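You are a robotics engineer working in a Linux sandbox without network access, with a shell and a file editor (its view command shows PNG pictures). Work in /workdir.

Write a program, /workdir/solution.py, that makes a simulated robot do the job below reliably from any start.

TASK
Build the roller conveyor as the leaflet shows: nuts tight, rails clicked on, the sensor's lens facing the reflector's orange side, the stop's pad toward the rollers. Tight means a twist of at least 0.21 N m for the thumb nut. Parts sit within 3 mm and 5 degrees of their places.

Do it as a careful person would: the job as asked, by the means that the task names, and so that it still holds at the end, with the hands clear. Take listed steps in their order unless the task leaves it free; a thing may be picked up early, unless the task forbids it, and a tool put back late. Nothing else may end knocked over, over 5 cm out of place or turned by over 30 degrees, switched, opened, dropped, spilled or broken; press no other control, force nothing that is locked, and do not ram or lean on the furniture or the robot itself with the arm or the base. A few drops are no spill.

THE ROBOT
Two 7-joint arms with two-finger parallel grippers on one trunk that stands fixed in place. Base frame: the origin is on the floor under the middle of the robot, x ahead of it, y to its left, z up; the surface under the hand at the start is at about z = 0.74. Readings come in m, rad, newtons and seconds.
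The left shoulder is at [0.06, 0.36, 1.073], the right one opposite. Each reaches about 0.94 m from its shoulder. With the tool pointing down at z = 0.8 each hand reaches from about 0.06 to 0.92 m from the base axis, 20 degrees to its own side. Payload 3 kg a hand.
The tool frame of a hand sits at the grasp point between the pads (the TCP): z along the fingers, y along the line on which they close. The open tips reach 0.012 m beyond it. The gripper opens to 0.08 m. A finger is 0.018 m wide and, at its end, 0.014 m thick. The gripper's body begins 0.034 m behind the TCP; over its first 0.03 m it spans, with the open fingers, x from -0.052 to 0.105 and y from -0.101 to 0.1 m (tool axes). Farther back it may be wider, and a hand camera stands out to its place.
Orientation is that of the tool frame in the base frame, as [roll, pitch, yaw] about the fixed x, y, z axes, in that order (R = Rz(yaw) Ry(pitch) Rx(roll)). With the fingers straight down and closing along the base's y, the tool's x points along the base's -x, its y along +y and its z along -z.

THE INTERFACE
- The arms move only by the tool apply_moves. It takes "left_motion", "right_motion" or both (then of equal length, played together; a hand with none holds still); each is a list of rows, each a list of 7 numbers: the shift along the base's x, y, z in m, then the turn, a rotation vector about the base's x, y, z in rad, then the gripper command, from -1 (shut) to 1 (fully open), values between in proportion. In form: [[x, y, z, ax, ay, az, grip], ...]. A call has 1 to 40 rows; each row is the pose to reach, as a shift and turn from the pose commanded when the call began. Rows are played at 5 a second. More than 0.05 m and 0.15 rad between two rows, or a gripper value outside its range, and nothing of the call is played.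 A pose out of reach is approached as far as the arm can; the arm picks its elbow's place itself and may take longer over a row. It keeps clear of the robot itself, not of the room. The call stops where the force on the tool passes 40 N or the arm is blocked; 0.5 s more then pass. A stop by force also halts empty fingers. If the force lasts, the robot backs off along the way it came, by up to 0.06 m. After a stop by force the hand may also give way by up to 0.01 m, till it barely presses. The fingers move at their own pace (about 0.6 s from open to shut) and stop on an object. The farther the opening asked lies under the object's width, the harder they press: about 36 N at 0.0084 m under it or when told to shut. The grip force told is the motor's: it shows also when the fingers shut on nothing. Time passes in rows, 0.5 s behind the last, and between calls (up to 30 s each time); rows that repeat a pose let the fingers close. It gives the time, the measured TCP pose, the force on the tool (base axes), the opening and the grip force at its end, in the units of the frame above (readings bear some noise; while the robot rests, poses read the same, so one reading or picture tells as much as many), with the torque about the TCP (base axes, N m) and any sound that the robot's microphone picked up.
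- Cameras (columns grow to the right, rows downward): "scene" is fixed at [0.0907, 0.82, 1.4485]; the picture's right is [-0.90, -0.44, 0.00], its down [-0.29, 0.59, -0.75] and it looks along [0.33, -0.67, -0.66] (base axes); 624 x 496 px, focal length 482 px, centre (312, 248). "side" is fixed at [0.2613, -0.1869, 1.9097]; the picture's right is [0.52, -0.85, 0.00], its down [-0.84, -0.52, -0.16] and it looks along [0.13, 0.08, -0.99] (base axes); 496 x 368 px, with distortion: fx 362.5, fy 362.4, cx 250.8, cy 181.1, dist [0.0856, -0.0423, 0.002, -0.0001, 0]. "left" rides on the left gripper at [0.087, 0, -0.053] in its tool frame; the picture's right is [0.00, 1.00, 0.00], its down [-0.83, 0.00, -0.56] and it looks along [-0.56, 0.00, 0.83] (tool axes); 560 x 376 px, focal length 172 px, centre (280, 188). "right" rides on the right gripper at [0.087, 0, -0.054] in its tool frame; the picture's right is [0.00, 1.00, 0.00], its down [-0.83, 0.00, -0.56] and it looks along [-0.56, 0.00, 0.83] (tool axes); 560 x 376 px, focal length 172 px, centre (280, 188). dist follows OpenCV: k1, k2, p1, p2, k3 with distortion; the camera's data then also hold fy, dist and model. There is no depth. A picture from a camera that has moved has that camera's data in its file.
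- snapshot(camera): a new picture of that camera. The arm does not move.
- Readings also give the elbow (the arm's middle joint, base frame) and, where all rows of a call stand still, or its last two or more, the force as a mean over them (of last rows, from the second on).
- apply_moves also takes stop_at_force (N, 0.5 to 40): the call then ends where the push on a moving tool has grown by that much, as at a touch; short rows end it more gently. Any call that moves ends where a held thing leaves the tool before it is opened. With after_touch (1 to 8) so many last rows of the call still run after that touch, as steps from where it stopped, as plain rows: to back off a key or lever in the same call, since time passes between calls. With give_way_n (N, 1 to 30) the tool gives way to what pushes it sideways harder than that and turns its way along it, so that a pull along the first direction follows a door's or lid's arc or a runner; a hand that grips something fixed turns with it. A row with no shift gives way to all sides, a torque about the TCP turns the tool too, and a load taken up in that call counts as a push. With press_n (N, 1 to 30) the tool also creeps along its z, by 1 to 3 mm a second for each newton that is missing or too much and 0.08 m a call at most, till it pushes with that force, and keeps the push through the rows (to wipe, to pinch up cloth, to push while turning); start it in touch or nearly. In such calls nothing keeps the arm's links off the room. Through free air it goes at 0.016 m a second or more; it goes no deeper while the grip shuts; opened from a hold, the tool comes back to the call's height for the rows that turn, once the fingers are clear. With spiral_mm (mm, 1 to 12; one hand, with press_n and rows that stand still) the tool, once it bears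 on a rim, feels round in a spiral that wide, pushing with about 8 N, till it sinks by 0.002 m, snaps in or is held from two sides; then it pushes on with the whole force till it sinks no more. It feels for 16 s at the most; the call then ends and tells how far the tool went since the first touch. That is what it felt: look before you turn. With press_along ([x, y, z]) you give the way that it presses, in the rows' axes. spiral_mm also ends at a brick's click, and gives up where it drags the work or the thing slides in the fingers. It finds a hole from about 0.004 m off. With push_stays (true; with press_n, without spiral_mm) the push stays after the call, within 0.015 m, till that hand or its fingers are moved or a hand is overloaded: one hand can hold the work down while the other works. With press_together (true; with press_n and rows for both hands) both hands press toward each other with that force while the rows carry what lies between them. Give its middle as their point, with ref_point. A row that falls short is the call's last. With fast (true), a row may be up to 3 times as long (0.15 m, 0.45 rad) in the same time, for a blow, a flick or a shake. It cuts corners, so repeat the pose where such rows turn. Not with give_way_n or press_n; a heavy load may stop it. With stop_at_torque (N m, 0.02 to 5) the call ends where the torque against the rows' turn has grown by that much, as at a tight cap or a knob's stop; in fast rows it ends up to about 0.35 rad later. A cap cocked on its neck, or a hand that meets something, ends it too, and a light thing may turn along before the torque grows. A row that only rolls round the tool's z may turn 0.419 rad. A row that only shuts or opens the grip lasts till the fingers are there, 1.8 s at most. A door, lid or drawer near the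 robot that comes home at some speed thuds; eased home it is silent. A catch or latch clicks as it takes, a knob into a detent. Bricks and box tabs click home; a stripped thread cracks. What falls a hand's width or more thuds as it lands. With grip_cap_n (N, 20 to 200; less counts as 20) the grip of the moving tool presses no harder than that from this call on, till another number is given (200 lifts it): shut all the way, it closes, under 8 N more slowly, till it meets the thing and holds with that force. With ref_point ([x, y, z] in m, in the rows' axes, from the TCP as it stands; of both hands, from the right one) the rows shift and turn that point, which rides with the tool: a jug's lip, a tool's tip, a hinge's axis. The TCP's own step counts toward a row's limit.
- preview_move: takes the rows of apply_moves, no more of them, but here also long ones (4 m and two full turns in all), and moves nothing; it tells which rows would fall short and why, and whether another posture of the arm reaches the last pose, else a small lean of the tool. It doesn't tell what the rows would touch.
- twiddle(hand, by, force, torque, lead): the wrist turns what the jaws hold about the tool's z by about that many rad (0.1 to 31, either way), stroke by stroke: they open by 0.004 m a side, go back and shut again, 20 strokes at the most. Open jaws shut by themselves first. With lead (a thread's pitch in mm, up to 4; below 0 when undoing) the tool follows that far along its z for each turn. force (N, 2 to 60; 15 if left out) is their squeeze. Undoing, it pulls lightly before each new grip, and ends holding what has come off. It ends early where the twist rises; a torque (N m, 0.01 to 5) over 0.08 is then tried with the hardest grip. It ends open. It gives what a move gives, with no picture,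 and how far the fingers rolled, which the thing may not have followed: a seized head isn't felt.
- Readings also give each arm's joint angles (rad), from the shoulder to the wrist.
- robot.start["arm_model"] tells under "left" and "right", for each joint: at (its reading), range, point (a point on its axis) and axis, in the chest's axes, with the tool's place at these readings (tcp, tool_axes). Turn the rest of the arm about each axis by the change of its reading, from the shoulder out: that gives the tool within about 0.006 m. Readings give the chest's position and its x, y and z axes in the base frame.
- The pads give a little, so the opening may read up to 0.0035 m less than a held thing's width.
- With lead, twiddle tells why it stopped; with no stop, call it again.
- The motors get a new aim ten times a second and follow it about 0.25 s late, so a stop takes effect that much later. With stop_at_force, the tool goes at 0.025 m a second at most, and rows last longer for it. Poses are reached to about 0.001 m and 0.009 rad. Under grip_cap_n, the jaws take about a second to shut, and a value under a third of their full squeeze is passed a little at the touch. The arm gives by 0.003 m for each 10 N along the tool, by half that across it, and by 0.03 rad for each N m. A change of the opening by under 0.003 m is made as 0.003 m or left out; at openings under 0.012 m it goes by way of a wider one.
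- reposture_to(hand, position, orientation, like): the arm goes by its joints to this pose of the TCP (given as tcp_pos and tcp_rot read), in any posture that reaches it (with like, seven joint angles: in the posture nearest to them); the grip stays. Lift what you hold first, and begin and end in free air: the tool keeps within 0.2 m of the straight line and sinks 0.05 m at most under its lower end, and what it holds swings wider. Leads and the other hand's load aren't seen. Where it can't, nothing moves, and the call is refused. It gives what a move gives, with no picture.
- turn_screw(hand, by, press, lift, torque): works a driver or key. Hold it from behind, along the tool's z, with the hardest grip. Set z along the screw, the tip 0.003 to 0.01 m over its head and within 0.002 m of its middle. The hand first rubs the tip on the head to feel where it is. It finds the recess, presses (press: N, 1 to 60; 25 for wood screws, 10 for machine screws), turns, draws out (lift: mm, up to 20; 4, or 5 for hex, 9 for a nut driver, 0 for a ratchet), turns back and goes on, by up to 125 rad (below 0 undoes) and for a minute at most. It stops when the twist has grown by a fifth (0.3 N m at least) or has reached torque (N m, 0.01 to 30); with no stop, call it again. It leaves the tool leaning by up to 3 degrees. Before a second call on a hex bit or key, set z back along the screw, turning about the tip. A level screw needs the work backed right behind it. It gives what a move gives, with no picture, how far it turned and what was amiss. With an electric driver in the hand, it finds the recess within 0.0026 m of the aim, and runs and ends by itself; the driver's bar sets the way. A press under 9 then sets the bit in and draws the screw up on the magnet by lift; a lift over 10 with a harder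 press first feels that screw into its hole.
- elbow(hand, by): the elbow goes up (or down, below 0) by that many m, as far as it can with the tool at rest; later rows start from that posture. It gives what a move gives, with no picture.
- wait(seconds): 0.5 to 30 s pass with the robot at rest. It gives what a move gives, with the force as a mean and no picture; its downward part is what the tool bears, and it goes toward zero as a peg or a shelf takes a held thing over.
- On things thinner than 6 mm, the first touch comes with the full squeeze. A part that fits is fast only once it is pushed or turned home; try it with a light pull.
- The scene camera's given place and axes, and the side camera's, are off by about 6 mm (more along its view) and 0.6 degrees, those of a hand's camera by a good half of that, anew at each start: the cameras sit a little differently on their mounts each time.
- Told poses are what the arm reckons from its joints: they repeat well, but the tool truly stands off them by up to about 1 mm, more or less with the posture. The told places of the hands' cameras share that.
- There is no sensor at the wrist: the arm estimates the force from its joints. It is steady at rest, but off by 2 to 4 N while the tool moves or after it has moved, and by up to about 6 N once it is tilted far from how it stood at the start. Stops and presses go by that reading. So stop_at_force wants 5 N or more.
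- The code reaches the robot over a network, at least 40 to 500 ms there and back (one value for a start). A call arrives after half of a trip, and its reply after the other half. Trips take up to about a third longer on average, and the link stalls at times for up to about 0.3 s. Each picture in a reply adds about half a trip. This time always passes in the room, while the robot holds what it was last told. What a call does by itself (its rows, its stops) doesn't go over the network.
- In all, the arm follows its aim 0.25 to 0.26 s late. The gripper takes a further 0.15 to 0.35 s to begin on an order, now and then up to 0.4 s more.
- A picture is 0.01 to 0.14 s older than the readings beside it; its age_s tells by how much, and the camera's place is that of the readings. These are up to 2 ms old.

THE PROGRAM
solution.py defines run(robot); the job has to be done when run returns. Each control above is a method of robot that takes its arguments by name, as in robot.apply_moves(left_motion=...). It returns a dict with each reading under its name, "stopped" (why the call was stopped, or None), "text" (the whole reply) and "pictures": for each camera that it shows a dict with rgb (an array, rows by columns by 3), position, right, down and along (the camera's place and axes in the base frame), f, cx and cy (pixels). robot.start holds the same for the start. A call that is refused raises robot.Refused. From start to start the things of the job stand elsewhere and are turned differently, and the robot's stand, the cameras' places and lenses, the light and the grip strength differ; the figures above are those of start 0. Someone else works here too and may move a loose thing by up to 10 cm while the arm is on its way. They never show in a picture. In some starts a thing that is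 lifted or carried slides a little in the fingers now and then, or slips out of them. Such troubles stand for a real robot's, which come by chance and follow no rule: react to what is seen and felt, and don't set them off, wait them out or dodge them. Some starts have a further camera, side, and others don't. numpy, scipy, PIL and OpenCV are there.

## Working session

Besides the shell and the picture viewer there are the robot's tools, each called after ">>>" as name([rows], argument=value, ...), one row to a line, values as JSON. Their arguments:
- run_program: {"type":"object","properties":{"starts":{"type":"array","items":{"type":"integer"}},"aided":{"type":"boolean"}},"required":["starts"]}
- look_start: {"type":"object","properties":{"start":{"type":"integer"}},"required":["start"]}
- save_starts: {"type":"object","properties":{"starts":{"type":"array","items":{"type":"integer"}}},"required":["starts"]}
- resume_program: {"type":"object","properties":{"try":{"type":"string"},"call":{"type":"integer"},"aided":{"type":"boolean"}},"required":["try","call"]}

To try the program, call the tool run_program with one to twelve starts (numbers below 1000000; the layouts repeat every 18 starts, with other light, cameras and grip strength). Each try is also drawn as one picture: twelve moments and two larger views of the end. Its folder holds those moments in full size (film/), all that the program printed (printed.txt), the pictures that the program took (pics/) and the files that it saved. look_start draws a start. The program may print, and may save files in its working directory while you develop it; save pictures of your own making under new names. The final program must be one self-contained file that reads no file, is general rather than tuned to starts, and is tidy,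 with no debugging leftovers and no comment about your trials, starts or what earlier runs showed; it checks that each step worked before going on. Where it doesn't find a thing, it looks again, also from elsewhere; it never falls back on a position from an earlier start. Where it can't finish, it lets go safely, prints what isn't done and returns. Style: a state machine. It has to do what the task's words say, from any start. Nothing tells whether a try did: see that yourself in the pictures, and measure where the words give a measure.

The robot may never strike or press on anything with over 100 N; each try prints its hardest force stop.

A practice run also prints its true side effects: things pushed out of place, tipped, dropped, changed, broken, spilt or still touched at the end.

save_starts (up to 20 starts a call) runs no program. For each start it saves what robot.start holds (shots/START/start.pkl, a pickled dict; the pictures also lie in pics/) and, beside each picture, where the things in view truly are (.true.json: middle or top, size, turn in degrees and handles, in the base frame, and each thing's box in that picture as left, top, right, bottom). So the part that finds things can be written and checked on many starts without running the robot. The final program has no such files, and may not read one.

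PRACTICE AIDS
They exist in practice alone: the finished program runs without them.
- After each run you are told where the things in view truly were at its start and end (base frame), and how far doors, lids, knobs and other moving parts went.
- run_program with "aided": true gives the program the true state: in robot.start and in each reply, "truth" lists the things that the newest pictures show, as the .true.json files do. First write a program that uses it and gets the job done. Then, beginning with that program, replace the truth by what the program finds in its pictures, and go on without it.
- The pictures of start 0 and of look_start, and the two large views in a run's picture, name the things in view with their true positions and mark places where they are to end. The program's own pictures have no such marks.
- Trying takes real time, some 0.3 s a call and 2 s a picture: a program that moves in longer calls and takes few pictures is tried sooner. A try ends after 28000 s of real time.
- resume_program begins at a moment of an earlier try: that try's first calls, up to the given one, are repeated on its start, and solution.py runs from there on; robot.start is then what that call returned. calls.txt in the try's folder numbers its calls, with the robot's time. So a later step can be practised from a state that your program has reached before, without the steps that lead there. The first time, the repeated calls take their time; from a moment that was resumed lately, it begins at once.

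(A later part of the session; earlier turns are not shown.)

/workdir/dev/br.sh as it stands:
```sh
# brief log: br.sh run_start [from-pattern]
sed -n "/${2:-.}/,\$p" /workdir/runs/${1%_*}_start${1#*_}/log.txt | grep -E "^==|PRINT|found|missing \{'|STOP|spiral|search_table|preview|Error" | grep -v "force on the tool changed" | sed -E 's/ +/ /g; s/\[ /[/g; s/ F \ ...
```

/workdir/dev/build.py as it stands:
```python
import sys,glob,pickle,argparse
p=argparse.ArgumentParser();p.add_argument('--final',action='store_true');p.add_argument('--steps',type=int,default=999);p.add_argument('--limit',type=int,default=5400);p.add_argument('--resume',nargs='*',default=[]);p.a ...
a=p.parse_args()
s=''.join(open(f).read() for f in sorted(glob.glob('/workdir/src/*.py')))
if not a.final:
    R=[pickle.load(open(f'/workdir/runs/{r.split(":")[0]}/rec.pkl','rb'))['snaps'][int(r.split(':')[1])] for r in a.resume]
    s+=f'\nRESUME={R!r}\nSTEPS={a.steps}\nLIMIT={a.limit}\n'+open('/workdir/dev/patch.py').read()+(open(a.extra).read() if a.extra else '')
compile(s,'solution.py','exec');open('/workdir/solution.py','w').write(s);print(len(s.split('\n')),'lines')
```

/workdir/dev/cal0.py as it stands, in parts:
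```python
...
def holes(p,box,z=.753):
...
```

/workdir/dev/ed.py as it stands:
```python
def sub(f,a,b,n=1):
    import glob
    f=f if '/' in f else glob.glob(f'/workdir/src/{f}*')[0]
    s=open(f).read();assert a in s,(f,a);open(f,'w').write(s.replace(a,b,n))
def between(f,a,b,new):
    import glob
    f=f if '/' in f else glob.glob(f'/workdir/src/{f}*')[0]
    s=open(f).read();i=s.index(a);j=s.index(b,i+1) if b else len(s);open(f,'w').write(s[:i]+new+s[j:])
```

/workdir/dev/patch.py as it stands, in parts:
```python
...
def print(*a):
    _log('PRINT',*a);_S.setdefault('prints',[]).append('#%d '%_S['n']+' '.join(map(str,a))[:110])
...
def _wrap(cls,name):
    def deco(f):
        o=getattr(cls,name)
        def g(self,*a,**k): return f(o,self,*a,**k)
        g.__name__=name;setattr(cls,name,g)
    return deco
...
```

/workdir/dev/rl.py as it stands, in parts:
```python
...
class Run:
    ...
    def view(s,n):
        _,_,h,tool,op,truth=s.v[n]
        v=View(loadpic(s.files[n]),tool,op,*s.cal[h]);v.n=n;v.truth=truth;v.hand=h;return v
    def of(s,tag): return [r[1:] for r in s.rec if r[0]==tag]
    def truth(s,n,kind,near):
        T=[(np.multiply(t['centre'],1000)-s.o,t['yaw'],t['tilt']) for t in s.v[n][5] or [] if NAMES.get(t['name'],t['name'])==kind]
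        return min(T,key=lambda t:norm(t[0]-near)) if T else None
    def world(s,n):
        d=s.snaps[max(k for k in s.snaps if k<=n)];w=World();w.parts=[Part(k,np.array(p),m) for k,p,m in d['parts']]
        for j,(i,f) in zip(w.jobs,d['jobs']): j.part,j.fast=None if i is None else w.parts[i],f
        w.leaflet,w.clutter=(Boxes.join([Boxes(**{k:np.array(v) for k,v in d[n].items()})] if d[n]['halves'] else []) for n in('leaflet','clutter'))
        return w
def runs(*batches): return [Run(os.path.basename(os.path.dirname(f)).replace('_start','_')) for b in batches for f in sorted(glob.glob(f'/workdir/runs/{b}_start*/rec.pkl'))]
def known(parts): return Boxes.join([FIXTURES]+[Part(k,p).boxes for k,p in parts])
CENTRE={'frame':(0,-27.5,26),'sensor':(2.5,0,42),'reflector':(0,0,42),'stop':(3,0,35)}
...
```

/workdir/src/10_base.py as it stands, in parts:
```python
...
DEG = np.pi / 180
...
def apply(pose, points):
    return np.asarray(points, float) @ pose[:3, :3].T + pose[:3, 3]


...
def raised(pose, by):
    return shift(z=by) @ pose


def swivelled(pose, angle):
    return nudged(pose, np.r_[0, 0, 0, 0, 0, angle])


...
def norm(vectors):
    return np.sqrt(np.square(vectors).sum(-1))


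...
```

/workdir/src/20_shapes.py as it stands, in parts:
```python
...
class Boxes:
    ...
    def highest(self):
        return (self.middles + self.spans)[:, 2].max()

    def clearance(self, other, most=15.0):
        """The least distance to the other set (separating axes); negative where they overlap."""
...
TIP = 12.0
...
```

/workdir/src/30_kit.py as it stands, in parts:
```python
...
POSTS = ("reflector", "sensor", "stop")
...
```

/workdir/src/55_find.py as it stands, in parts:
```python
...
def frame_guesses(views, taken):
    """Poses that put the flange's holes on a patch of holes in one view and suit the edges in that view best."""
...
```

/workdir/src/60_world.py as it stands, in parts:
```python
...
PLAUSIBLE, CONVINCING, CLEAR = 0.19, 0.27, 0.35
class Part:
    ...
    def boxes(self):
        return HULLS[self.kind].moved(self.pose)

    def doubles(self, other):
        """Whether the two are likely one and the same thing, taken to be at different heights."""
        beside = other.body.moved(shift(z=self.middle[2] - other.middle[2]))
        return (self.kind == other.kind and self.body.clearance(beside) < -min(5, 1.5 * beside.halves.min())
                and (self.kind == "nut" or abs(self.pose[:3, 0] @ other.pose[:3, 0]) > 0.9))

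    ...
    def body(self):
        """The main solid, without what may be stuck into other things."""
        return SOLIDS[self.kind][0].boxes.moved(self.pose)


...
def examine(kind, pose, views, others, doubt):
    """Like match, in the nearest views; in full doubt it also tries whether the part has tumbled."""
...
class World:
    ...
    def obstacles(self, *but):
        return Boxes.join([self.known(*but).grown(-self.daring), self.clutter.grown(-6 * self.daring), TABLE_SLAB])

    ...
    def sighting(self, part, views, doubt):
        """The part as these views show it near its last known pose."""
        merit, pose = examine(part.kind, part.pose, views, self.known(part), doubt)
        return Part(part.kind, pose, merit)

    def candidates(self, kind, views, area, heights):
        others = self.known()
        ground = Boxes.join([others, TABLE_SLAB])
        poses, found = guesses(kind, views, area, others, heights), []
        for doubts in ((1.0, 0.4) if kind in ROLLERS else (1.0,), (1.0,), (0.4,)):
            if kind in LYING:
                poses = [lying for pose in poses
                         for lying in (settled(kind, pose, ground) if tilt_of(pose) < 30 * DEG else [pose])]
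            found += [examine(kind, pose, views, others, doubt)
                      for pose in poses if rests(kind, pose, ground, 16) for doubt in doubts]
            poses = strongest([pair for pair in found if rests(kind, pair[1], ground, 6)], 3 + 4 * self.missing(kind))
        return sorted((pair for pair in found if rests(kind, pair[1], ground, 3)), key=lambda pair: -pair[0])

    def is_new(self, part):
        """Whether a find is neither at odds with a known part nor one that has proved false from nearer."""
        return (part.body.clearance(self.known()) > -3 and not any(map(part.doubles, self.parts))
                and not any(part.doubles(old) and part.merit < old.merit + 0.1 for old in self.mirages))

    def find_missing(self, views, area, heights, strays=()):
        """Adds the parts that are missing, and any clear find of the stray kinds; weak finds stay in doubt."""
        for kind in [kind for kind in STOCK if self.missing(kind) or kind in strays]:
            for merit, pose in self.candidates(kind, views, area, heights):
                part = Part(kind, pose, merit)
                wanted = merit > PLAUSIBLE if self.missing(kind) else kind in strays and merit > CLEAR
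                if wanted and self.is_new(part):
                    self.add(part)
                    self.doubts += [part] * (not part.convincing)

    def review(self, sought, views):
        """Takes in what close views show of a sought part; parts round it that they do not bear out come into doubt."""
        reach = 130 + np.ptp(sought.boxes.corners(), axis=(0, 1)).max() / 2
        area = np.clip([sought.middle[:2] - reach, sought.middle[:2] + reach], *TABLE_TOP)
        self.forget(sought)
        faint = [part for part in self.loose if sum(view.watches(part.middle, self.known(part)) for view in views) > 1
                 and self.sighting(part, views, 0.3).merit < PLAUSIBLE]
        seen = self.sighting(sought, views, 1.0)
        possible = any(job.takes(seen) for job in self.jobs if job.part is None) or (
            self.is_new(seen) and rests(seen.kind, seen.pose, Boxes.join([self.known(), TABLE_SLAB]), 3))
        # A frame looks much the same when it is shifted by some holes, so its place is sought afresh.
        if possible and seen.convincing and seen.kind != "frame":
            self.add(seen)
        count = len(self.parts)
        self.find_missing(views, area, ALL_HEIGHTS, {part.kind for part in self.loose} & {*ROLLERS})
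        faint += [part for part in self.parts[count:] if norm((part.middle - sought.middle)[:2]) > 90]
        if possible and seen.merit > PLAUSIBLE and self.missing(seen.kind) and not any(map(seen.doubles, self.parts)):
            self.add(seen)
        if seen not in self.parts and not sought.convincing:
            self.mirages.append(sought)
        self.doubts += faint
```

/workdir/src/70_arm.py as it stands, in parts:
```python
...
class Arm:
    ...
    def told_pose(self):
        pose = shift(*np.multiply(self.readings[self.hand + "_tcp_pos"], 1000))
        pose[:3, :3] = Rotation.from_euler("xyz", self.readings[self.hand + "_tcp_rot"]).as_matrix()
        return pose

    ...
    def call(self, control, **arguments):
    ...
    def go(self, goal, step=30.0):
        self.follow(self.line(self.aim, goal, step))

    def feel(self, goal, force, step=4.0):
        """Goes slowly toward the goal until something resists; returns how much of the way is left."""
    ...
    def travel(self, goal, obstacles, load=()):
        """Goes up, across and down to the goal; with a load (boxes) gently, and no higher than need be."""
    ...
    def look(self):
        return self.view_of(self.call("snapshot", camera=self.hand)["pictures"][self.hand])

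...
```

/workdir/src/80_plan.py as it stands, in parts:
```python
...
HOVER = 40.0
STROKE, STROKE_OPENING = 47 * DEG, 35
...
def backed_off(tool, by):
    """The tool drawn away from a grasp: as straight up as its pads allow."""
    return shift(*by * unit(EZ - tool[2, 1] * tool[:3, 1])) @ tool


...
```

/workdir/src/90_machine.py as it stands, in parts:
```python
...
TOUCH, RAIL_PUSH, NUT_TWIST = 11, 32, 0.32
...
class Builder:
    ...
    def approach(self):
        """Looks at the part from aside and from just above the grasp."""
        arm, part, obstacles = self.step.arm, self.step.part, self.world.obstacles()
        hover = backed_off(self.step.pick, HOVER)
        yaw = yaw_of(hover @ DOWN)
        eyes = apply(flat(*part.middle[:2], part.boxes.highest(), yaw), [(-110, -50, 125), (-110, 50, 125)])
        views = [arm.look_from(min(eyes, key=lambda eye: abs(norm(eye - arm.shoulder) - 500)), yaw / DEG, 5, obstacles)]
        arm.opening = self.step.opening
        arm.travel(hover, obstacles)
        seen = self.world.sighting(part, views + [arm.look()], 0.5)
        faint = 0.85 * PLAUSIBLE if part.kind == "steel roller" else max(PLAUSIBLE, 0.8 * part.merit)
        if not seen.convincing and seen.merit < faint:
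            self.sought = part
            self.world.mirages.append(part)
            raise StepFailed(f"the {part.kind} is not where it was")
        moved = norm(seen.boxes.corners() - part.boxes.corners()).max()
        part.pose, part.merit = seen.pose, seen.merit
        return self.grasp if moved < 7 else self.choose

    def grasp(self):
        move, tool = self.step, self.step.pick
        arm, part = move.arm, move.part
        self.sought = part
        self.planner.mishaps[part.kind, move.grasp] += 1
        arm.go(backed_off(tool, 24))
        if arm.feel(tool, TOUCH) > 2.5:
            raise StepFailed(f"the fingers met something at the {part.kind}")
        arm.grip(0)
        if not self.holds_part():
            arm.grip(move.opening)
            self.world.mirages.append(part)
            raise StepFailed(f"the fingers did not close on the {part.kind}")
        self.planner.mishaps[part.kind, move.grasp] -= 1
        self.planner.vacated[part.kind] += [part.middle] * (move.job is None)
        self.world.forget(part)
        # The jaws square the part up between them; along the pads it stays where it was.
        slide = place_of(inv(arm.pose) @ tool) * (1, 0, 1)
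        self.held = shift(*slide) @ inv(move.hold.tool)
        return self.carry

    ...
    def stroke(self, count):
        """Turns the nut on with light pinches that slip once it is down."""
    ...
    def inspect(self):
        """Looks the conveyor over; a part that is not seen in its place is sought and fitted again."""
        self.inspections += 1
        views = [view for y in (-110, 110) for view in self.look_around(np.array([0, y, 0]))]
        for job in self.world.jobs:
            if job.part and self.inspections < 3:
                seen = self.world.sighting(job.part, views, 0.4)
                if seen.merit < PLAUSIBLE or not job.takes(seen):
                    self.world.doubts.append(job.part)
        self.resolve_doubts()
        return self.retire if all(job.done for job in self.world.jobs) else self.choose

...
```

View /workdir/v/a.png

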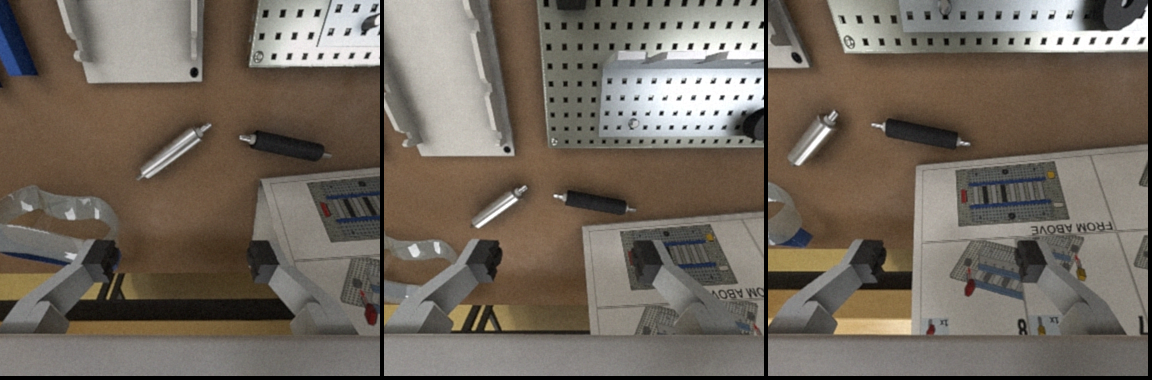

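```bash
cd /workdir/dev && python3 - <<'E'
from ed import *
between('60','''        return (part.body.clearance(self.known()) > -3''','''    def find_missing''','''        false = any(part.doubles(old) and part.merit < old.merit + 0.1
                    and (part.merit < CLEAR or norm(part.middle - old.middle) < 4) for old in self.mirages)
        return part.body.clearance(self.known()) > -3 and not any(map(part.doubles, self.parts)) and not false

''')
between('60','''        merit, pose = examine(part.kind, part.pose, views, self.known(part), doubt)''','''    def candidates''','''        others = self.known(part)
        merit, pose = examine(part.kind, part.pose, views, others, doubt)
        # A frame looks much the same when it is shifted by some holes.
        rivals = [examine(part.kind, guess, views, others, doubt)
                  for guess in (frame_guesses(views, others) if part.kind == "frame" else ())
                  if Part(part.kind, guess).doubles(part)]
        merit, pose = max([(merit, pose)] + [rival for rival in rivals if rival[0] > 1.1 * merit], key=lambda pair: pair[0])
        return Part(part.kind, pose, merit)

''')
sub('60','''        # A frame looks much the same when it is shifted by some holes, so its place is sought afresh.
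        if possible and seen.convincing and seen.kind != "frame":''','''        if possible and seen.convincing:''')
sub('90','''        arm.go(backed_off(tool, 24))
''','''        arm.go(backed_off(tool, np.clip(part.boxes.highest() + TIP + 6 - tool[2, 3], 24, HOVER)))
''')
sub('90','''        """Looks the conveyor over; a part that is not seen in its place is sought and fitted again."""''','''        """Looks over the rails, which lock the rest in, and the posts; one that is out of place is fitted again."""''')
sub('90','''            if job.part and self.inspections < 3:''','''            if job.kind in ("rail", *POSTS) and self.inspections < 3:''')
E
cat > t35.py <<'E'
from rl import *
for r in runs(*sys.argv[1:]):
    out=[]
    for st,kind,pose,ns,doubt,res,m,parts in r.of('sight'):
        if kind!='frame' or ns[0]>440: continue
        w=r.world(ns[0]);w.parts=[Part(*p) for p in parts];t=time.time();s=w.sighting(Part(kind,pose),[r.view(n) for n in ns],doubt)
        c=apply(s.pose,CENTRE['frame']);out.append('%s %.2f>%.2f e%.0f %.0fs'%(st[:3],m,s.merit,norm(r.truth(ns[-1],kind,c)[0]-c),time.time()-t))
    print(r.name,*out,sep=' | ')
E
python3 t35.py 020; for r in 18 20 22 23; do grep -E "twiddle|heard (snap|click|thud|crack)" ../runs/020_start$r/log.txt | sed -E 's/ +/ /g; s/the twist at the wrist rose to the torque asked for/OK/; s/STOP.*heard/heard/; s/F .*//' | cut -c1-70 | tr '\n' ';'; echo; done
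```

```text
020_18 | app 0.52>0.52 e4 1s | che 0.52>0.52 e1 0s | app 0.55>0.55 e2 2s | che 0.47>0.47 e1 0s
020_20 | app 0.51>0.51 e1 2s | che 0.56>0.56 e1 1s | app 0.51>0.51 e1 1s | che 0.51>0.51 e1 0s
020_22 | app 0.57>0.57 e3 2s | che 0.55>0.55 e1 1s | app 0.55>0.55 e2 2s | che 0.54>0.54 e1 0s
020_23 | app 0.33>0.33 e65 2s | sea 0.40>0.40 e3 3s | sea 0.04>0.42 e4 3s | app 0.49>0.49 e1 3s | sea 0.01>0.46 e0 2s | app 0.50>0.50 e1 2s | che 0.55>0.55 e1 1s | app 0.53>0.53 e3 2s | che 0.52>0.52 e1 0s
 twiddle 0.017 2 OK T [0.1, -0.1, -0.12]; twiddle 0.017 2 OK T [0.08, -0.09, -0.04]; twiddle 0.017 2 OK T [0.38, 0.13, -0.06]; twiddle 0.017 2 OK T [0.19, -0.16, -0.05]; #411 heard snap ; #431 heard snap ;
 twiddle 0.017 2 OK T [0.09, -0.03, 0.0]; twiddle 0.244 2 OK T [0.19, -0.01, 0.03]; twiddle 0.017 2 OK T [0.0, 0.01, 0.03]; twiddle 0.017 2 OK T [0.04, 0.0, 0.02]; #410 heard snap ; #429 heard snap ;
 twiddle 0.698 1 None T [-0.25, 0.01, 0.02]; twiddle 0.0 2 OK T [0.03, -0.09, -0.2]; twiddle 0.017 2 OK T [-0.21, 0.06, -0.15]; twiddle 0.367 2 OK T [-0.03, 0.04, 0.04]; twiddle 0.0 2 OK T [0.27, -0.07, 0.05]; #385 heard snap ; #404 heard snap ;
 twiddle 0.471 2 OK T [-0.04, -0.26, 0.03]; twiddle 0.017 2 OK T [0.13, -0.14, -0.11]; twiddle 0.017 2 OK T [-0.03, 0.02, -0.1]; twiddle 0.017 2 OK T [0.22, -0.02, -0.17]; #377 heard snap ; #412 heard snap ;
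```

```bash
cd /workdir/dev && python3 - <<'E'
from ed import *
sub('90','''        if not seen.convincing and seen.merit < faint:''','''        if seen.merit < faint and (part.kind == "frame" or not seen.convincing):''')
E
grep -E "fasten|\.\. choose" ../runs/020_start18/log.txt | grep -A1 -B1 "nut fasten"; cat > /tmp/x.py <<'E'

@_wrap(Builder,'screw')
def _(o,self):
    arm,tool,job=self.step.arm,self.step.tool,self.step.job
    def yaw():
        arm.look();T=[t for t in _S['truth'] if t['name']=='thumb nut'];t=min(T,key=lambda t:norm(np.multiply(t['centre'],1000)-arm.told_pose[:3,3]));return t
    def tw(by,q):
        arm.go(swivelled(tool,20*DEG*np.sign(by)));r=arm.call('twiddle',hand=arm.hand,by=by,lead=float(np.sign(by)),force=60,torque=q);arm.told_aim=arm.told_pose
        t=yaw();builtins.print(by,q,'rolled',r.get('fingers rolled'),str(r['stopped'])[-30:],r.get('heard'),'yaw',t['yaw'])
    arm.opening=STROKE_OPENING;arm.travel(raised(swivelled(tool,STROKE),HOVER),self.world.obstacles());arm.feel(swivelled(tool,STROKE),TOUCH)
    self.stroke(21);builtins.print(yaw())
    for _ in range(4): self.stroke(3);builtins.print('stroke',yaw()['yaw'],arm.readings[arm.hand+'_wrist_torque'])
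    for by,q in((.7,.15),(.7,.21),(.7,.32),(.7,.32),(-.7,.15),(-.7,.21),(-.7,.3),(.7,.32),(.7,.32),(.7,.4),(.7,.5),(.7,.7),(.7,1.)): tw(by,q)
    return None
E
n=$(grep -B1 "far nut fasten" ../runs/020_start18/log.txt | head -1 | sed 's/.*#//'); echo $n; python3 build.py --resume 020_start18:$n --extra /tmp/x.py
```

```text
.. choose #151
== #151 t294 far nut fasten left [88.9  0.  25.8] y0.0 t0.0 0.0
.. choose #166
.. choose #182
== #182 t438 near nut fasten left [-88.9   0.   25.8] y180.0 t8.0 2.7
.. choose #197
151
2368 lines
```

>>> resume_program(try="020_start18", call=151, aided=true)

```text
start 18: the program ran to its end; ended at 593 s after 57 calls; force stops 0; side effects: none; picture: runs/021_start18/film.png
truly, at the start (base frame, m): side frame middle [0.475, 0.225, 0.766], turned 175.0 degrees; side frame middle [0.413, 0.431, 0.766], turned 132.0 degrees; steel roller middle [0.428, -0.189, 0.763], turned -6.0 degrees; steel roller middle [0.425, -0.323, 0.756], turned -77.0 degrees; steel roller middle [0.463, -0.002, 0.763], turned 73.0 degrees; steel roller middle [0.375, -0.498, 0.75], turned -97.0 degrees; rubber roller middle [0.307, -0.215, 0.75], turned 100.0 degrees; steel roller middle [0.522, -0.117, 0.763], turned 32.0 degrees; rubber roller middle [0.555, -0.246, 0.75], turned 96.0 degrees; steel roller middle [0.773, -0.24, 0.75], turned -150.0 degrees; light sensor middle [0.311, -0.063, 0.763], turned -66.0 degrees; reflector middle [0.64, -0.185, 0.782], turned 151.0 degrees; end stop middle [0.335, 0.005, 0.775], turned -92.0 degrees; thumb nut middle [0.294, 0.114, 0.749], turned -12.0 degrees; guide rail middle [0.497, -0.399, 0.749], turned 3.0 degrees; thumb nut middle [0.312, 0.051, 0.749], turned -107.0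 degrees
truly, at the end (base frame, m): side frame middle [0.428, -0.03, 0.779], turned -90.0 degrees; side frame middle [0.573, -0.03, 0.779], turned 90.0 degrees; steel roller middle [0.402, -0.579, 0.75], turned -90.0 degrees; steel roller middle [0.425, -0.323, 0.756], turned -77.0 degrees; steel roller middle [0.617, 0.306, 0.75], turned 90.0 degrees; steel roller middle [0.375, -0.498, 0.75], turned -97.0 degrees; rubber roller middle [0.307, -0.215, 0.75], turned 100.0 degrees; steel roller middle [0.536, -0.535, 0.75], turned -90.0 degrees; rubber roller middle [0.555, -0.246, 0.75], turned 96.0 degrees; steel roller middle [0.773, -0.24, 0.75], turned -150.0 degrees; light sensor middle [0.311, -0.063, 0.763], turned -66.0 degrees; reflector middle [0.64, -0.185, 0.782], turned 151.0 degrees; end stop middle [0.335, 0.005, 0.775], turned -92.0 degrees; thumb nut middle [0.589, -0.03, 0.765], turned 33.0 degrees; guide rail middle [0.497, -0.399, 0.749], turned 3.0 degrees; thumb nut middle [0.312, 0.051, 0.749], turned -107.0 degrees
{'name': 'thumb nut', 'centre': [0.589, -0.03, 0.765], 'size': [0.028, 0.028, 0.018], 'yaw': -106.0, 'tilt': 0, 'foot_top_z': [0.756, 0.774]}
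stroke 49.0 [0.01, -0.05, 0.0]
stroke 42.0 [0.1, -0.01, -0.06]
stroke 38.0 [0.05, -0.14, -0.07]
stroke 36.0 [-0.03, -0.14, 0.01]
0.7 0.15 rolled 0.0 t rose to the torque asked for None yaw 36.0
0.7 0.21 rolled 0.0 t rose to the torque asked for None yaw 36.0
0.7 0.32 rolled 0.017 t rose to the torque asked for None yaw 35.0
0.7 0.32 rolled 0.017 t rose to the torque asked for None yaw 35.0
-0.7 0.15 rolled -0.157 t rose to the torque asked for None yaw 35.0
-0.7 0.21 rolled -0.017 t rose to the torque asked for None yaw 35.0
-0.7 0.3 rolled -0.017 t rose to the torque asked for None yaw 35.0
0.7 0.32 rolled 0.017 t rose to the torque asked for None yaw 35.0
0.7 0.32 rolled 0.017 t rose to the torque asked for None yaw 35.0
0.7 0.4 rolled 0.017 t rose to the torque asked for None yaw 35.0
0.7 0.5 rolled 0.698 None None yaw 34.0
0.7 0.7 rolled 0.698 None None yaw 34.0
0.7 1.0 rolled 0.698 None None yaw 33.0
calls 208 pics 18 sim 592.5 real 454 cpu 2 0 fails #208 Not done: far nut, near nut, rubber roller in slot 4, rubber roller in slot 2, steel roller in slot 8, steel r
```

```bash
cd /workdir/dev && python3 build.py --limit 5400
```

```text
2354 lines
```

>>> run_program(starts=[19,21,24,25,26,27,28,29], aided=true)

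```text
start 19: the program ran to its end; ended at 1220 s after 501 calls; force stops 0; side effects: none; picture: runs/022_start19/film.png
truly, at the start (base frame, m): side frame middle [0.64, 0.246, 0.766], turned -172.0 degrees; side frame middle [0.608, 0.38, 0.766], turned 4.0 degrees; steel roller middle [0.394, -0.309, 0.756], turned -63.0 degrees; steel roller middle [0.534, 0.007, 0.763], turned -17.0 degrees; steel roller middle [0.595, -0.547, 0.75], turned -162.0 degrees; steel roller middle [0.629, -0.041, 0.763], turned 121.0 degrees; rubber roller middle [0.543, -0.156, 0.763], turned 25.0 degrees; steel roller middle [0.77, -0.049, 0.75], turned -1.0 degrees; rubber roller middle [0.655, -0.179, 0.763], turned -150.0 degrees; steel roller middle [0.458, -0.19, 0.75], turned -25.0 degrees; light sensor middle [0.467, -0.1, 0.782], turned -135.0 degrees; reflector middle [0.723, -0.179, 0.782], turned -3.0 degrees; end stop middle [0.524, -0.319, 0.781], turned 161.0 degrees; thumb nut middle [0.406, 0.05, 0.749], turned -82.0 degrees; guide rail middle [0.656, -0.41, 0.749], turned -8.0 degrees; thumb nut middle [0.44, 0.149, 0.749], turned -97.0 degrees
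truly, at the end (base frame, m): side frame middle [0.673, -0.03, 0.779], turned 90.0 degrees; side frame middle [0.528, -0.03, 0.779], turned -90.0 degrees; steel roller middle [0.6, -0.083, 0.788], turned -90.0 degrees; steel roller middle [0.601, -0.012, 0.788], turned -90.0 degrees; steel roller middle [0.6, 0.093, 0.788], turned -90.0 degrees; steel roller middle [0.6, 0.022, 0.788], turned -90.0 degrees; rubber roller middle [0.601, -0.047, 0.788], turned -90.0 degrees; steel roller middle [0.6, 0.058, 0.788], turned 90.0 degrees; rubber roller middle [0.599, -0.117, 0.788], turned 90.0 degrees; steel roller middle [0.6, -0.152, 0.788], turned 90.0 degrees; light sensor middle [0.542, 0.143, 0.795], turned -90.0 degrees; reflector middle [0.66, 0.142, 0.795], turned -90.0 degrees; end stop middle [0.6, -0.199, 0.788], turned -90.0 degrees; thumb nut middle [0.511, -0.03, 0.765], turned -99.0 degrees; guide rail middle [0.645, -0.03, 0.807], turned -90.0 degrees; thumb nut middle [0.689, -0.03, 0.765], turned -129.0 degrees
calls 501 pics 138 sim 1220.5 real 2381 cpu 226 1 fails #501 The conveyor is built.

start 21: the program ran to its end; ended at 828 s after 310 calls; force stops 0; side effects: none; picture: runs/022_start21/film.png
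truly, at the start (base frame, m): side frame middle [0.702, 0.332, 0.766], turned -176.0 degrees; side frame middle [0.702, 0.483, 0.766], turned -154.0 degrees; steel roller middle [0.563, -0.122, 0.758], turned 92.0 degrees; steel roller middle [0.746, 0.026, 0.763], turned -149.0 degrees; steel roller middle [0.675, -0.218, 0.756], turned 133.0 degrees; steel roller middle [0.493, -0.343, 0.75], turned -172.0 degrees; rubber roller middle [0.622, -0.072, 0.763], turned -6.0 degrees; steel roller middle [0.73, 0.115, 0.763], turned 92.0 degrees; rubber roller middle [0.528, -0.464, 0.75], turned -164.0 degrees; steel roller middle [0.858, -0.088, 0.752], turned -110.0 degrees; light sensor middle [0.493, 0.124, 0.782], turned 109.0 degrees; reflector middle [0.48, 0.001, 0.782], turned -71.0 degrees; end stop middle [0.566, 0.224, 0.775], turned 38.0 degrees; thumb nut middle [0.554, 0.126, 0.749], turned -179.0 degrees; guide rail middle [0.66, -0.315, 0.749], turned 0.0 degrees; thumb nut middle [0.492, 0.178, 0.749], turned 30.0 degrees
truly, at the end (base frame, m): side frame middle [0.702, 0.332, 0.766], turned -176.0 degrees; side frame middle [0.702, 0.483, 0.766], turned -154.0 degrees; steel roller middle [0.563, -0.122, 0.758], turned 92.0 degrees; steel roller middle [0.562, 0.54, 0.75], turned -90.0 degrees; steel roller middle [0.675, -0.218, 0.756], turned 133.0 degrees; steel roller middle [0.493, -0.343, 0.75], turned -172.0 degrees; rubber roller middle [0.622, -0.072, 0.763], turned -6.0 degrees; steel roller middle [0.503, 0.36, 0.75], turned 0.0 degrees; rubber roller middle [0.528, -0.464, 0.75], turned -164.0 degrees; steel roller middle [0.858, -0.088, 0.752], turned -110.0 degrees; light sensor middle [0.493, 0.124, 0.782], turned 109.0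 degrees; reflector middle [0.48, 0.001, 0.782], turned -71.0 degrees; end stop middle [0.566, 0.224, 0.775], turned 38.0 degrees; thumb nut middle [0.554, 0.126, 0.749], turned -179.0 degrees; guide rail middle [0.66, -0.315, 0.749], turned 0.0 degrees; thumb nut middle [0.492, 0.178, 0.749], turned 30.0 degrees
calls 310 pics 122 sim 828.2 real 1939 cpu 409 8 fails #310 Not done: far frame, near frame, far nut, near nut, rubber roller in slot 4, rubber roller in slot 2, steel ro

start 24: the program ran to its end; ended at 1180 s after 465 calls; force stops 1, the hardest at 40 N; side effects: none; picture: runs/022_start24/film.png
truly, at the start (base frame, m): side frame middle [0.48, 0.401, 0.766], turned 180.0 degrees; side frame middle [0.479, 0.528, 0.766], turned 13.0 degrees; steel roller middle [0.359, 0.212, 0.75], turned 0.0 degrees; steel roller middle [0.409, -0.071, 0.75], turned -130.0 degrees; steel roller middle [0.565, 0.206, 0.763], turned 169.0 degrees; steel roller middle [0.724, -0.047, 0.75], turned 44.0 degrees; rubber roller middle [0.485, -0.043, 0.763], turned 3.0 degrees; steel roller middle [0.536, 0.089, 0.763], turned 62.0 degrees; rubber roller middle [0.541, -0.186, 0.756], turned -66.0 degrees; steel roller middle [0.65, -0.168, 0.76], turned 0.0 degrees; light sensor middle [0.336, -0.228, 0.782], turned 160.0 degrees; reflector middle [0.605, -0.088, 0.782], turned 149.0 degrees; end stop middle [0.402, -0.169, 0.781], turned 27.0 degrees; thumb nut middle [0.317, 0.029, 0.749], turned -3.0 degrees; guide rail middle [0.476, -0.283, 0.749], turned 0.0 degrees; thumb nut middle [0.419, 0.017, 0.749], turned 24.0 degrees
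truly, at the end (base frame, m): side frame middle [0.623, 0.12, 0.779], turned 90.0 degrees; side frame middle [0.478, 0.12, 0.779], turned -90.0 degrees; steel roller middle [0.55, 0.242, 0.788], turned 90.0 degrees; steel roller middle [0.549, 0.137, 0.788], turned -90.0 degrees; steel roller middle [0.551, 0.208, 0.788], turned -90.0 degrees; steel roller middle [0.55, -0.003, 0.788], turned 90.0 degrees; rubber roller middle [0.549, 0.102, 0.788], turned -90.0 degrees; steel roller middle [0.55, 0.172, 0.788], turned -90.0 degrees; rubber roller middle [0.55, 0.033, 0.788], turned -90.0 degrees; steel roller middle [0.55, 0.067, 0.788], turned 90.0 degrees; light sensor middle [0.336, -0.228, 0.782], turned 160.0 degrees; reflector middle [0.605, -0.088, 0.782], turned 149.0 degrees; end stop middle [0.402, -0.169, 0.781], turned 27.0 degrees; thumb nut middle [0.461, 0.12, 0.765], turned -52.0 degrees; guide rail middle [0.595, 0.12, 0.807], turned -90.0 degrees; thumb nut middle [0.639, 0.12, 0.765], turned -10.0 degrees
calls 465 pics 116 sim 1179.9 real 2516 cpu 292 12 fails #465 Not done: reflector, sensor, stop

start 25: the program ran to its end; ended at 1140 s after 448 calls; force stops 0; side effects: none; picture: runs/022_start25/film.png
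truly, at the start (base frame, m): side frame middle [0.495, 0.381, 0.766], turned -171.0 degrees; side frame middle [0.538, 0.579, 0.766], turned -168.0 degrees; steel roller middle [0.516, 0.035, 0.763], turned 92.0 degrees; steel roller middle [0.475, -0.094, 0.75], turned -87.0 degrees; steel roller middle [0.28, -0.255, 0.75], turned 169.0 degrees; steel roller middle [0.665, -0.196, 0.75], turned -1.0 degrees; rubber roller middle [0.505, -0.009, 0.763], turned -85.0 degrees; steel roller middle [0.482, -0.396, 0.75], turned 36.0 degrees; rubber roller middle [0.52, -0.168, 0.76], turned 0.0 degrees; steel roller middle [0.599, 0.171, 0.763], turned -116.0 degrees; light sensor middle [0.314, 0.197, 0.782], turned 41.0 degrees; reflector middle [0.372, -0.071, 0.782], turned -94.0 degrees; end stop middle [0.319, 0.019, 0.781], turned -27.0 degrees; thumb nut middle [0.28, -0.083, 0.749], turned -78.0 degrees; guide rail middle [0.469, -0.273, 0.749], turned 179.0 degrees; thumb nut middle [0.302, 0.305, 0.749], turned -55.0 degrees
truly, at the end (base frame, m): side frame middle [0.428, 0.12, 0.779], turned -90.0 degrees; side frame middle [0.573, 0.12, 0.779], turned 90.0 degrees; steel roller middle [0.5, 0.173, 0.788], turned 90.0 degrees; steel roller middle [0.5, 0.067, 0.788], turned -90.0 degrees; steel roller middle [0.501, -0.003, 0.788], turned 90.0 degrees; steel roller middle [0.501, 0.137, 0.788], turned 90.0 degrees; rubber roller middle [0.5, 0.033, 0.788], turned -90.0 degrees; steel roller middle [0.5, 0.243, 0.788], turned 90.0 degrees; rubber roller middle [0.5, 0.103, 0.788], turned 90.0 degrees; steel roller middle [0.5, 0.208, 0.788], turned -90.0 degrees; light sensor middle [0.443, 0.292, 0.795], turned -90.0 degrees; reflector middle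 [0.56, 0.293, 0.795], turned -90.0 degrees; end stop middle [0.5, -0.049, 0.788], turned -90.0 degrees; thumb nut middle [0.589, 0.12, 0.765], turned -170.0 degrees; guide rail middle [0.545, 0.12, 0.807], turned -90.0 degrees; thumb nut middle [0.411, 0.12, 0.765], turned 137.0 degrees
calls 448 pics 122 sim 1140.1 real 2403 cpu 257 0 fails #448 The conveyor is built.

start 26: the program ran to its end; ended at 1097 s after 403 calls; force stops 0; side effects: none; picture: runs/022_start26/film.png
truly, at the start (base frame, m): side frame middle [0.649, 0.44, 0.766], turned -174.0 degrees; side frame middle [0.591, 0.576, 0.766], turned 174.0 degrees; steel roller middle [0.471, -0.216, 0.75], turned 89.0 degrees; steel roller middle [0.545, -0.04, 0.75], turned 89.0 degrees; steel roller middle [0.605, 0.078, 0.763], turned 121.0 degrees; steel roller middle [0.759, 0.167, 0.75], turned -162.0 degrees; rubber roller middle [0.46, -0.118, 0.76], turned 0.0 degrees; steel roller middle [0.772, 0.009, 0.75], turned -158.0 degrees; rubber roller middle [0.696, -0.142, 0.756], turned -112.0 degrees; steel roller middle [0.604, -0.365, 0.75], turned 126.0 degrees; light sensor middle [0.385, 0.422, 0.782], turned 97.0 degrees; reflector middle [0.452, -0.027, 0.782], turned -115.0 degrees; end stop middle [0.425, 0.038, 0.781], turned -90.0 degrees; thumb nut middle [0.413, 0.33, 0.749], turned -31.0 degrees; guide rail middle [0.368, -0.171, 0.749], turned 94.0 degrees; thumb nut middle [0.392, 0.214, 0.749], turned 138.0 degrees
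truly, at the end (base frame, m): side frame middle [0.528, 0.17, 0.779], turned -90.0 degrees; side frame middle [0.673, 0.17, 0.779], turned 90.0 degrees; steel roller middle [0.599, 0.293, 0.788], turned 91.0 degrees; steel roller middle [0.6, 0.047, 0.788], turned 90.0 degrees; steel roller middle [0.6, 0.223, 0.788], turned 90.0 degrees; steel roller middle [0.601, 0.118, 0.788], turned 90.0 degrees; rubber roller middle [0.6, 0.152, 0.788], turned 90.0 degrees; steel roller middle [0.6, 0.258, 0.788], turned -90.0 degrees; rubber roller middle [0.599, 0.083, 0.788], turned -90.0 degrees; steel roller middle [0.599, 0.188, 0.788], turned 90.0 degrees; light sensor middle [0.543, 0.343, 0.795], turned -90.0 degrees; reflector middle [0.66, 0.342, 0.795], turned -90.0 degrees; end stop middle [0.6, 0.001, 0.788], turned -90.0 degrees; thumb nut middle [0.689, 0.17, 0.765], turned -32.0 degrees; guide rail middle [0.555, 0.17, 0.807], turned 90.0 degrees; thumb nut middle [0.511, 0.17, 0.765], turned 109.0 degrees
calls 403 pics 107 sim 1097.2 real 2303 cpu 244 1 fails #403 The conveyor is built.

start 27: the program ran to its end; ended at 1336 s after 546 calls; force stops 0; side effects: none; picture: runs/022_start27/film.png
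truly, at the start (base frame, m): side frame middle [0.571, 0.392, 0.766], turned -180.0 degrees; side frame middle [0.624, 0.498, 0.766], turned -172.0 degrees; steel roller middle [0.42, -0.168, 0.76], turned 0.0 degrees; steel roller middle [0.57, 0.113, 0.763], turned -91.0 degrees; steel roller middle [0.778, 0.105, 0.75], turned 178.0 degrees; steel roller middle [0.551, -0.148, 0.756], turned -96.0 degrees; rubber roller middle [0.474, -0.046, 0.75], turned 2.0 degrees; steel roller middle [0.618, -0.421, 0.75], turned -174.0 degrees; rubber roller middle [0.772, -0.233, 0.75], turned -28.0 degrees; steel roller middle [0.767, -0.065, 0.75], turned -173.0 degrees; light sensor middle [0.471, 0.048, 0.782], turned -159.0 degrees; reflector middle [0.542, -0.088, 0.782], turned -38.0 degrees; end stop middle [0.399, 0.245, 0.775], turned 113.0 degrees; thumb nut middle [0.467, 0.204, 0.749], turned 96.0 degrees; guide rail middle [0.55, -0.27, 0.749], turned 5.0 degrees; thumb nut middle [0.386, -0.013, 0.749], turned 119.0 degrees
truly, at the end (base frame, m): side frame middle [0.528, 0.12, 0.779], turned -90.0 degrees; side frame middle [0.673, 0.12, 0.779], turned 90.0 degrees; steel roller middle [0.6, 0.208, 0.788], turned 90.0 degrees; steel roller middle [0.601, 0.242, 0.788], turned 90.0 degrees; steel roller middle [0.601, -0.003, 0.788], turned 91.0 degrees; steel roller middle [0.6, 0.067, 0.788], turned -90.0 degrees; rubber roller middle [0.601, 0.103, 0.788], turned -90.0 degrees; steel roller middle [0.601, 0.173, 0.788], turned -90.0 degrees; rubber roller middle [0.6, 0.033, 0.788], turned 90.0 degrees; steel roller middle [0.599, 0.137, 0.788], turned -90.0 degrees; light sensor middle [0.542, 0.292, 0.795], turned -89.0 degrees; reflector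 middle [0.66, 0.292, 0.795], turned -90.0 degrees; end stop middle [0.6, -0.049, 0.788], turned -89.0 degrees; thumb nut middle [0.511, 0.12, 0.765], turned 75.0 degrees; guide rail middle [0.555, 0.12, 0.807], turned 90.0 degrees; thumb nut middle [0.689, 0.12, 0.765], turned 83.0 degrees
calls 546 pics 174 sim 1335.7 real 2837 cpu 430 1 fails #546 The conveyor is built.

start 28: the program ran to its end; ended at 1018 s after 414 calls; force stops 0; side effects: none; picture: runs/022_start28/film.png
truly, at the start (base frame, m): side frame middle [0.495, 0.446, 0.766], turned 4.0 degrees; side frame middle [0.51, 0.533, 0.766], turned -180.0 degrees; steel roller middle [0.309, 0.168, 0.75], turned -17.0 degrees; steel roller middle [0.447, -0.101, 0.756], turned -115.0 degrees; steel roller middle [0.456, -0.248, 0.75], turned -87.0 degrees; steel roller middle [0.522, 0.059, 0.763], turned 169.0 degrees; rubber roller middle [0.638, -0.001, 0.763], turned -99.0 degrees; steel roller middle [0.61, -0.118, 0.76], turned 0.0 degrees; rubber roller middle [0.584, -0.279, 0.75], turned -100.0 degrees; steel roller middle [0.648, 0.09, 0.763], turned 48.0 degrees; light sensor middle [0.455, -0.036, 0.782], turned -105.0 degrees; reflector middle [0.421, 0.34, 0.782], turned 107.0 degrees; end stop middle [0.416, 0.125, 0.775], turned -26.0 degrees; thumb nut middle [0.531, 0.651, 0.749], turned -83.0 degrees; guide rail middle [0.57, -0.21, 0.749], turned 4.0 degrees; thumb nut middle [0.36, 0.254, 0.749], turned 13.0 degrees
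truly, at the end (base frame, m): side frame middle [0.478, 0.17, 0.779], turned -90.0 degrees; side frame middle [0.623, 0.17, 0.779], turned 90.0 degrees; steel roller middle [0.549, 0.188, 0.788], turned 91.0 degrees; steel roller middle [0.551, 0.048, 0.788], turned -91.0 degrees; steel roller middle [0.55, 0.117, 0.788], turned -90.0 degrees; steel roller middle [0.55, 0.223, 0.788], turned -90.0 degrees; rubber roller middle [0.551, 0.083, 0.788], turned 90.0 degrees; steel roller middle [0.55, 0.292, 0.788], turned 90.0 degrees; rubber roller middle [0.549, 0.153, 0.788], turned -90.0 degrees; steel roller middle [0.55, 0.258, 0.788], turned 90.0 degrees; light sensor middle [0.492, 0.342, 0.795], turned -90.0 degrees; reflector middle [0.61, 0.342, 0.795], turned -91.0 degrees; end stop middle [0.42, 0.146, 0.759], turned -2.0 degrees; thumb nut middle [0.639, 0.17, 0.765], turned -87.0 degrees; guide rail middle [0.595, 0.17, 0.807], turned -90.0 degrees; thumb nut middle [0.461, 0.17, 0.765], turned -32.0 degrees
calls 414 pics 112 sim 1017.5 real 2219 cpu 240 10 fails #414 Not done: stop

start 29: the program did not end by itself; ended at 88 s after 46 calls; force stops 0; side effects: none; picture: runs/022_start29/film.png
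truly, at the start (base frame, m): side frame middle [0.674, 0.234, 0.766], turned -178.0 degrees; side frame middle [0.649, 0.381, 0.766], turned -174.0 degrees; steel roller middle [0.5, -0.328, 0.756], turned 65.0 degrees; steel roller middle [0.6, -0.318, 0.76], turned 0.0 degrees; steel roller middle [0.634, -0.254, 0.75], turned 90.0 degrees; steel roller middle [0.726, -0.057, 0.763], turned 80.0 degrees; rubber roller middle [0.618, -0.164, 0.763], turned 124.0 degrees; steel roller middle [0.878, -0.217, 0.75], turned -154.0 degrees; rubber roller middle [0.733, -0.121, 0.763], turned 95.0 degrees; steel roller middle [0.806, -0.332, 0.756], turned 65.0 degrees; light sensor middle [0.546, 0.117, 0.782], turned -125.0 degrees; reflector middle [0.468, -0.131, 0.782], turned -172.0 degrees; end stop middle [0.522, -0.201, 0.775], turned 22.0 degrees; thumb nut middle [0.487, 0.113, 0.749], turned -132.0 degrees; guide rail middle [0.74, -0.413, 0.749], turned 177.0 degrees; thumb nut middle [0.489, 0.032, 0.749], turned -141.0 degrees
truly, at the end (base frame, m): side frame middle [0.674, 0.234, 0.766], turned -178.0 degrees; side frame middle [0.649, 0.381, 0.766], turned -174.0 degrees; steel roller middle [0.5, -0.328, 0.756], turned 65.0 degrees; steel roller middle [0.6, -0.318, 0.76], turned 0.0 degrees; steel roller middle [0.634, -0.254, 0.75], turned 90.0 degrees; steel roller middle [0.726, -0.057, 0.763], turned 80.0 degrees; rubber roller middle [0.618, -0.164, 0.763], turned 124.0 degrees; steel roller middle [0.878, -0.217, 0.75], turned -154.0 degrees; rubber roller middle [0.733, -0.121, 0.763], turned 95.0 degrees; steel roller middle [0.806, -0.332, 0.756], turned 65.0 degrees; light sensor middle [0.546, 0.117, 0.782], turned -125.0 degrees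; reflector middle [0.468, -0.131, 0.782], turned -172.0 degrees; end stop middle [0.522, -0.201, 0.775], turned 22.0 degrees; thumb nut middle [0.487, 0.113, 0.749], turned -132.0 degrees; guide rail middle [0.74, -0.413, 0.749], turned 177.0 degrees; thumb nut middle [0.489, 0.032, 0.749], turned -141.0 degrees
```

```bash
cd /workdir/dev; ls ../runs/022_start29; tail -5 ../runs/022_start29/printed.txt; tail -3 ../runs/022_start29/calls.txt | cut -c1-200; free -m; cat /sys/fs/cgroup/memory.max /sys/fs/cgroup/memory.events 2>/dev/null; echo; sh br.sh 022_21 | cut -c1-120 | head -70
```

```text
calls.txt
film
film.png
pics
printed.txt
solution.py
44 84.3 s snapshot
45 86.8 s apply_moves
46 87.3 s snapshot
               total        used        free      shared  buff/cache   available
Mem:            3984         379        3601          13         230        3605
Swap:              0           0           0

 found frame m0.32 [17 387 -12] y-154 t0.7 terr[3.1 -1. 0.3] yaw-154 tilt0
 found frame m0.27 [5.3 234 -12] y-177 t0.0 terr[1.6 -0.4 0.6] yaw-176 tilt0
 found rail m0.55 [-10 -425 -2.9] y1.0 t0.1 terr[29 -40 0.8] yaw0.0 tilt0
 found rail m0.53 [-39 -385 -3.3] y-0.1 t1.3 terr[0.7 -0.4 0.4] yaw0.0 tilt0
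 found rubber roller m0.43 [-77 -141 10] y83 t0.4 terr[0.3 0.6 -0.2] yaw-6.0 tilt161
 found rubber roller m0.35 [-150 -531 -4.3] y105 t0.1 terr[21 2.8 -1.6] yaw-164 tilt26
 found stop m0.50 [-131 156 -12] y-142 t0.4 terr[-0. 0.3 0.1] yaw38 tilt0
 found nut m0.71 [-146 56 -4. ] y-0.0 t1.1 terr[-0.2 0.3 -0.3] yaw-179 tilt0
 found nut m0.49 [-207 108 -3.8] y-0.0 t1.0 terr[0.2 0.2 -0.1] yaw30 tilt0
 found steel roller m0.47 [45 -44 10] y120 t1.1 terr[-0.4 -0.2 0.2] yaw-149 tilt4
 found steel roller m0.42 [30 44 10] y1.8 t1.7 terr[0.8 -0.1 -0.2] yaw92 tilt4
 found steel roller m0.34 [160 -159 -0.5] y159 t4.3 terr[2.1 -1.2 0.2] yaw-110 tilt6
 found steel roller m0.31 [-23 -289 2.5] y42 t0.9 terr[1.2 -1. -0.8] yaw133 tilt26
 found steel roller m0.21 [-128 -192 5.6] y8.2 t15 terr[8.2 -0.6 0.3] yaw92 tilt13
 found reflector m0.29 [-219 -68 -12] y-161 t0.5 terr[0.7 0.8 0.5] yaw-71 tilt0
 missing {'sensor': 1, 'steel roller': 1} 170s
 found steel roller m0.22 [-39 -241 22] y2.6 t0.1 terr[-14 46 19 ] yaw133 tilt26
 missing {'sensor': 1} 13s
 found steel roller m0.44 [-204 -414 -2.6] y97 t0.8 terr[3. -1.2 0.1] yaw-172 tilt116
 missing {'sensor': 1} 10s
 found rubber roller m0.47 [-169 -532 -2.8] y106 t0.3 terr[2.8 1.8 -0.1] yaw-164 tilt26
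 missing {'sensor': 1} 6s
 missing {'sensor': 1} 4s
 missing {'sensor': 1} 4s
 > search_table #76
 missing {'sensor': 1} 1s
 found sensor m0.20 [-202 57 -12] y-162 t0.9 terr[1.6 1.7 -0.3] yaw109 tilt0
#111 steel roller ASIDE right [-134 -192 9.7] y3.5 t12 34 -> [-60 -490 2.3] y0.0 t0.0 32 cost 1.0 5s
PRINT grasp: the fingers did not close on the steel roller
 missing {'steel roller': 1} 12s
 > search_table #128
 found steel roller m0.24 [-133 -115 -2.3] y87 t0.4 terr[3.9 76 -7.6] yaw92 tilt13
 missing {'steel roller': 1} 11s
 found steel roller m0.19 [232 -116 -2.5] y90 t0.1 terr[74 41 -1.8] yaw-110 tilt6
 missing {'steel roller': 1} 5s
#169 rubber roller ASIDE right [-77 -141 17] y83 t0.4 34 -> [-45 -490 4.3] y0.0 t0.0 32 cost 1.0 1s
PRINT grasp: the fingers did not close on the rubber roller
 found steel roller m0.40 [-133 -191 5.8] y3.5 t12 terr[3.5 0.2 0.5] yaw92 tilt13
#186 steel roller ASIDE left [45 -44 15] y-59 t1.1 34 -> [-135 470 2.3] y-0.0 t0.0 32 cost 0.8 2s
#209 steel roller ASIDE left [31 44 17] y1.8 t1.7 34 -> [-195 290 4.3] y-90 t0.0 32 cost 0.9 1s
#223 rubber roller ASIDE right [-74 -155 15] y84 t0.1 34 -> [-59 -490 4.3] y0.0 t0.0 32 cost 1.6 3s
PRINT grasp: the fingers did not close on the rubber roller
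#241 rubber roller ASIDE right [-74 -145 19] y85 t3.1 34 -> [-45 -490 7.3] y0.0 t0.0 32 cost 1.2 3s
PRINT grasp: the fingers did not close on the rubber roller
#257 rubber roller ASIDE right [-74 -145 14] y85 t3.6 34 -> [-45 -490 2.3] y0.0 t0.0 32 cost 1.0 3s
PRINT grasp: the fingers did not close on the rubber roller
 found rubber roller m0.46 [-73 -141 8.2] y84 t0.7 terr[4.8 0.5 -2.1] yaw-6.0 tilt161
#273 rubber roller ASIDE right [-75 -168 15] y84 t0.7 34 -> [30 -547 4.3] y90 t0.0 32 cost 1.7 3s
PRINT grasp: the fingers did not close on the rubber roller
#289 rubber roller ASIDE right [-74 -155 17] y84 t0.1 34 -> [30 -534 7.3] y90 t0.0 32 cost 1.8 3s
PRINT grasp: the fingers did not close on the rubber roller
#305 rubber roller ASIDE right [-73 -139 17 ] y84 t13 34 -> [30 -517 7. ] y90 t14 32 cost 1.8 4s
PRINT approach: the rubber roller is not where it was
PRINT Not done: far frame, near frame, far nut, near nut, rubber roller in slot 4, rubber roller in slot 2, steel roller
```

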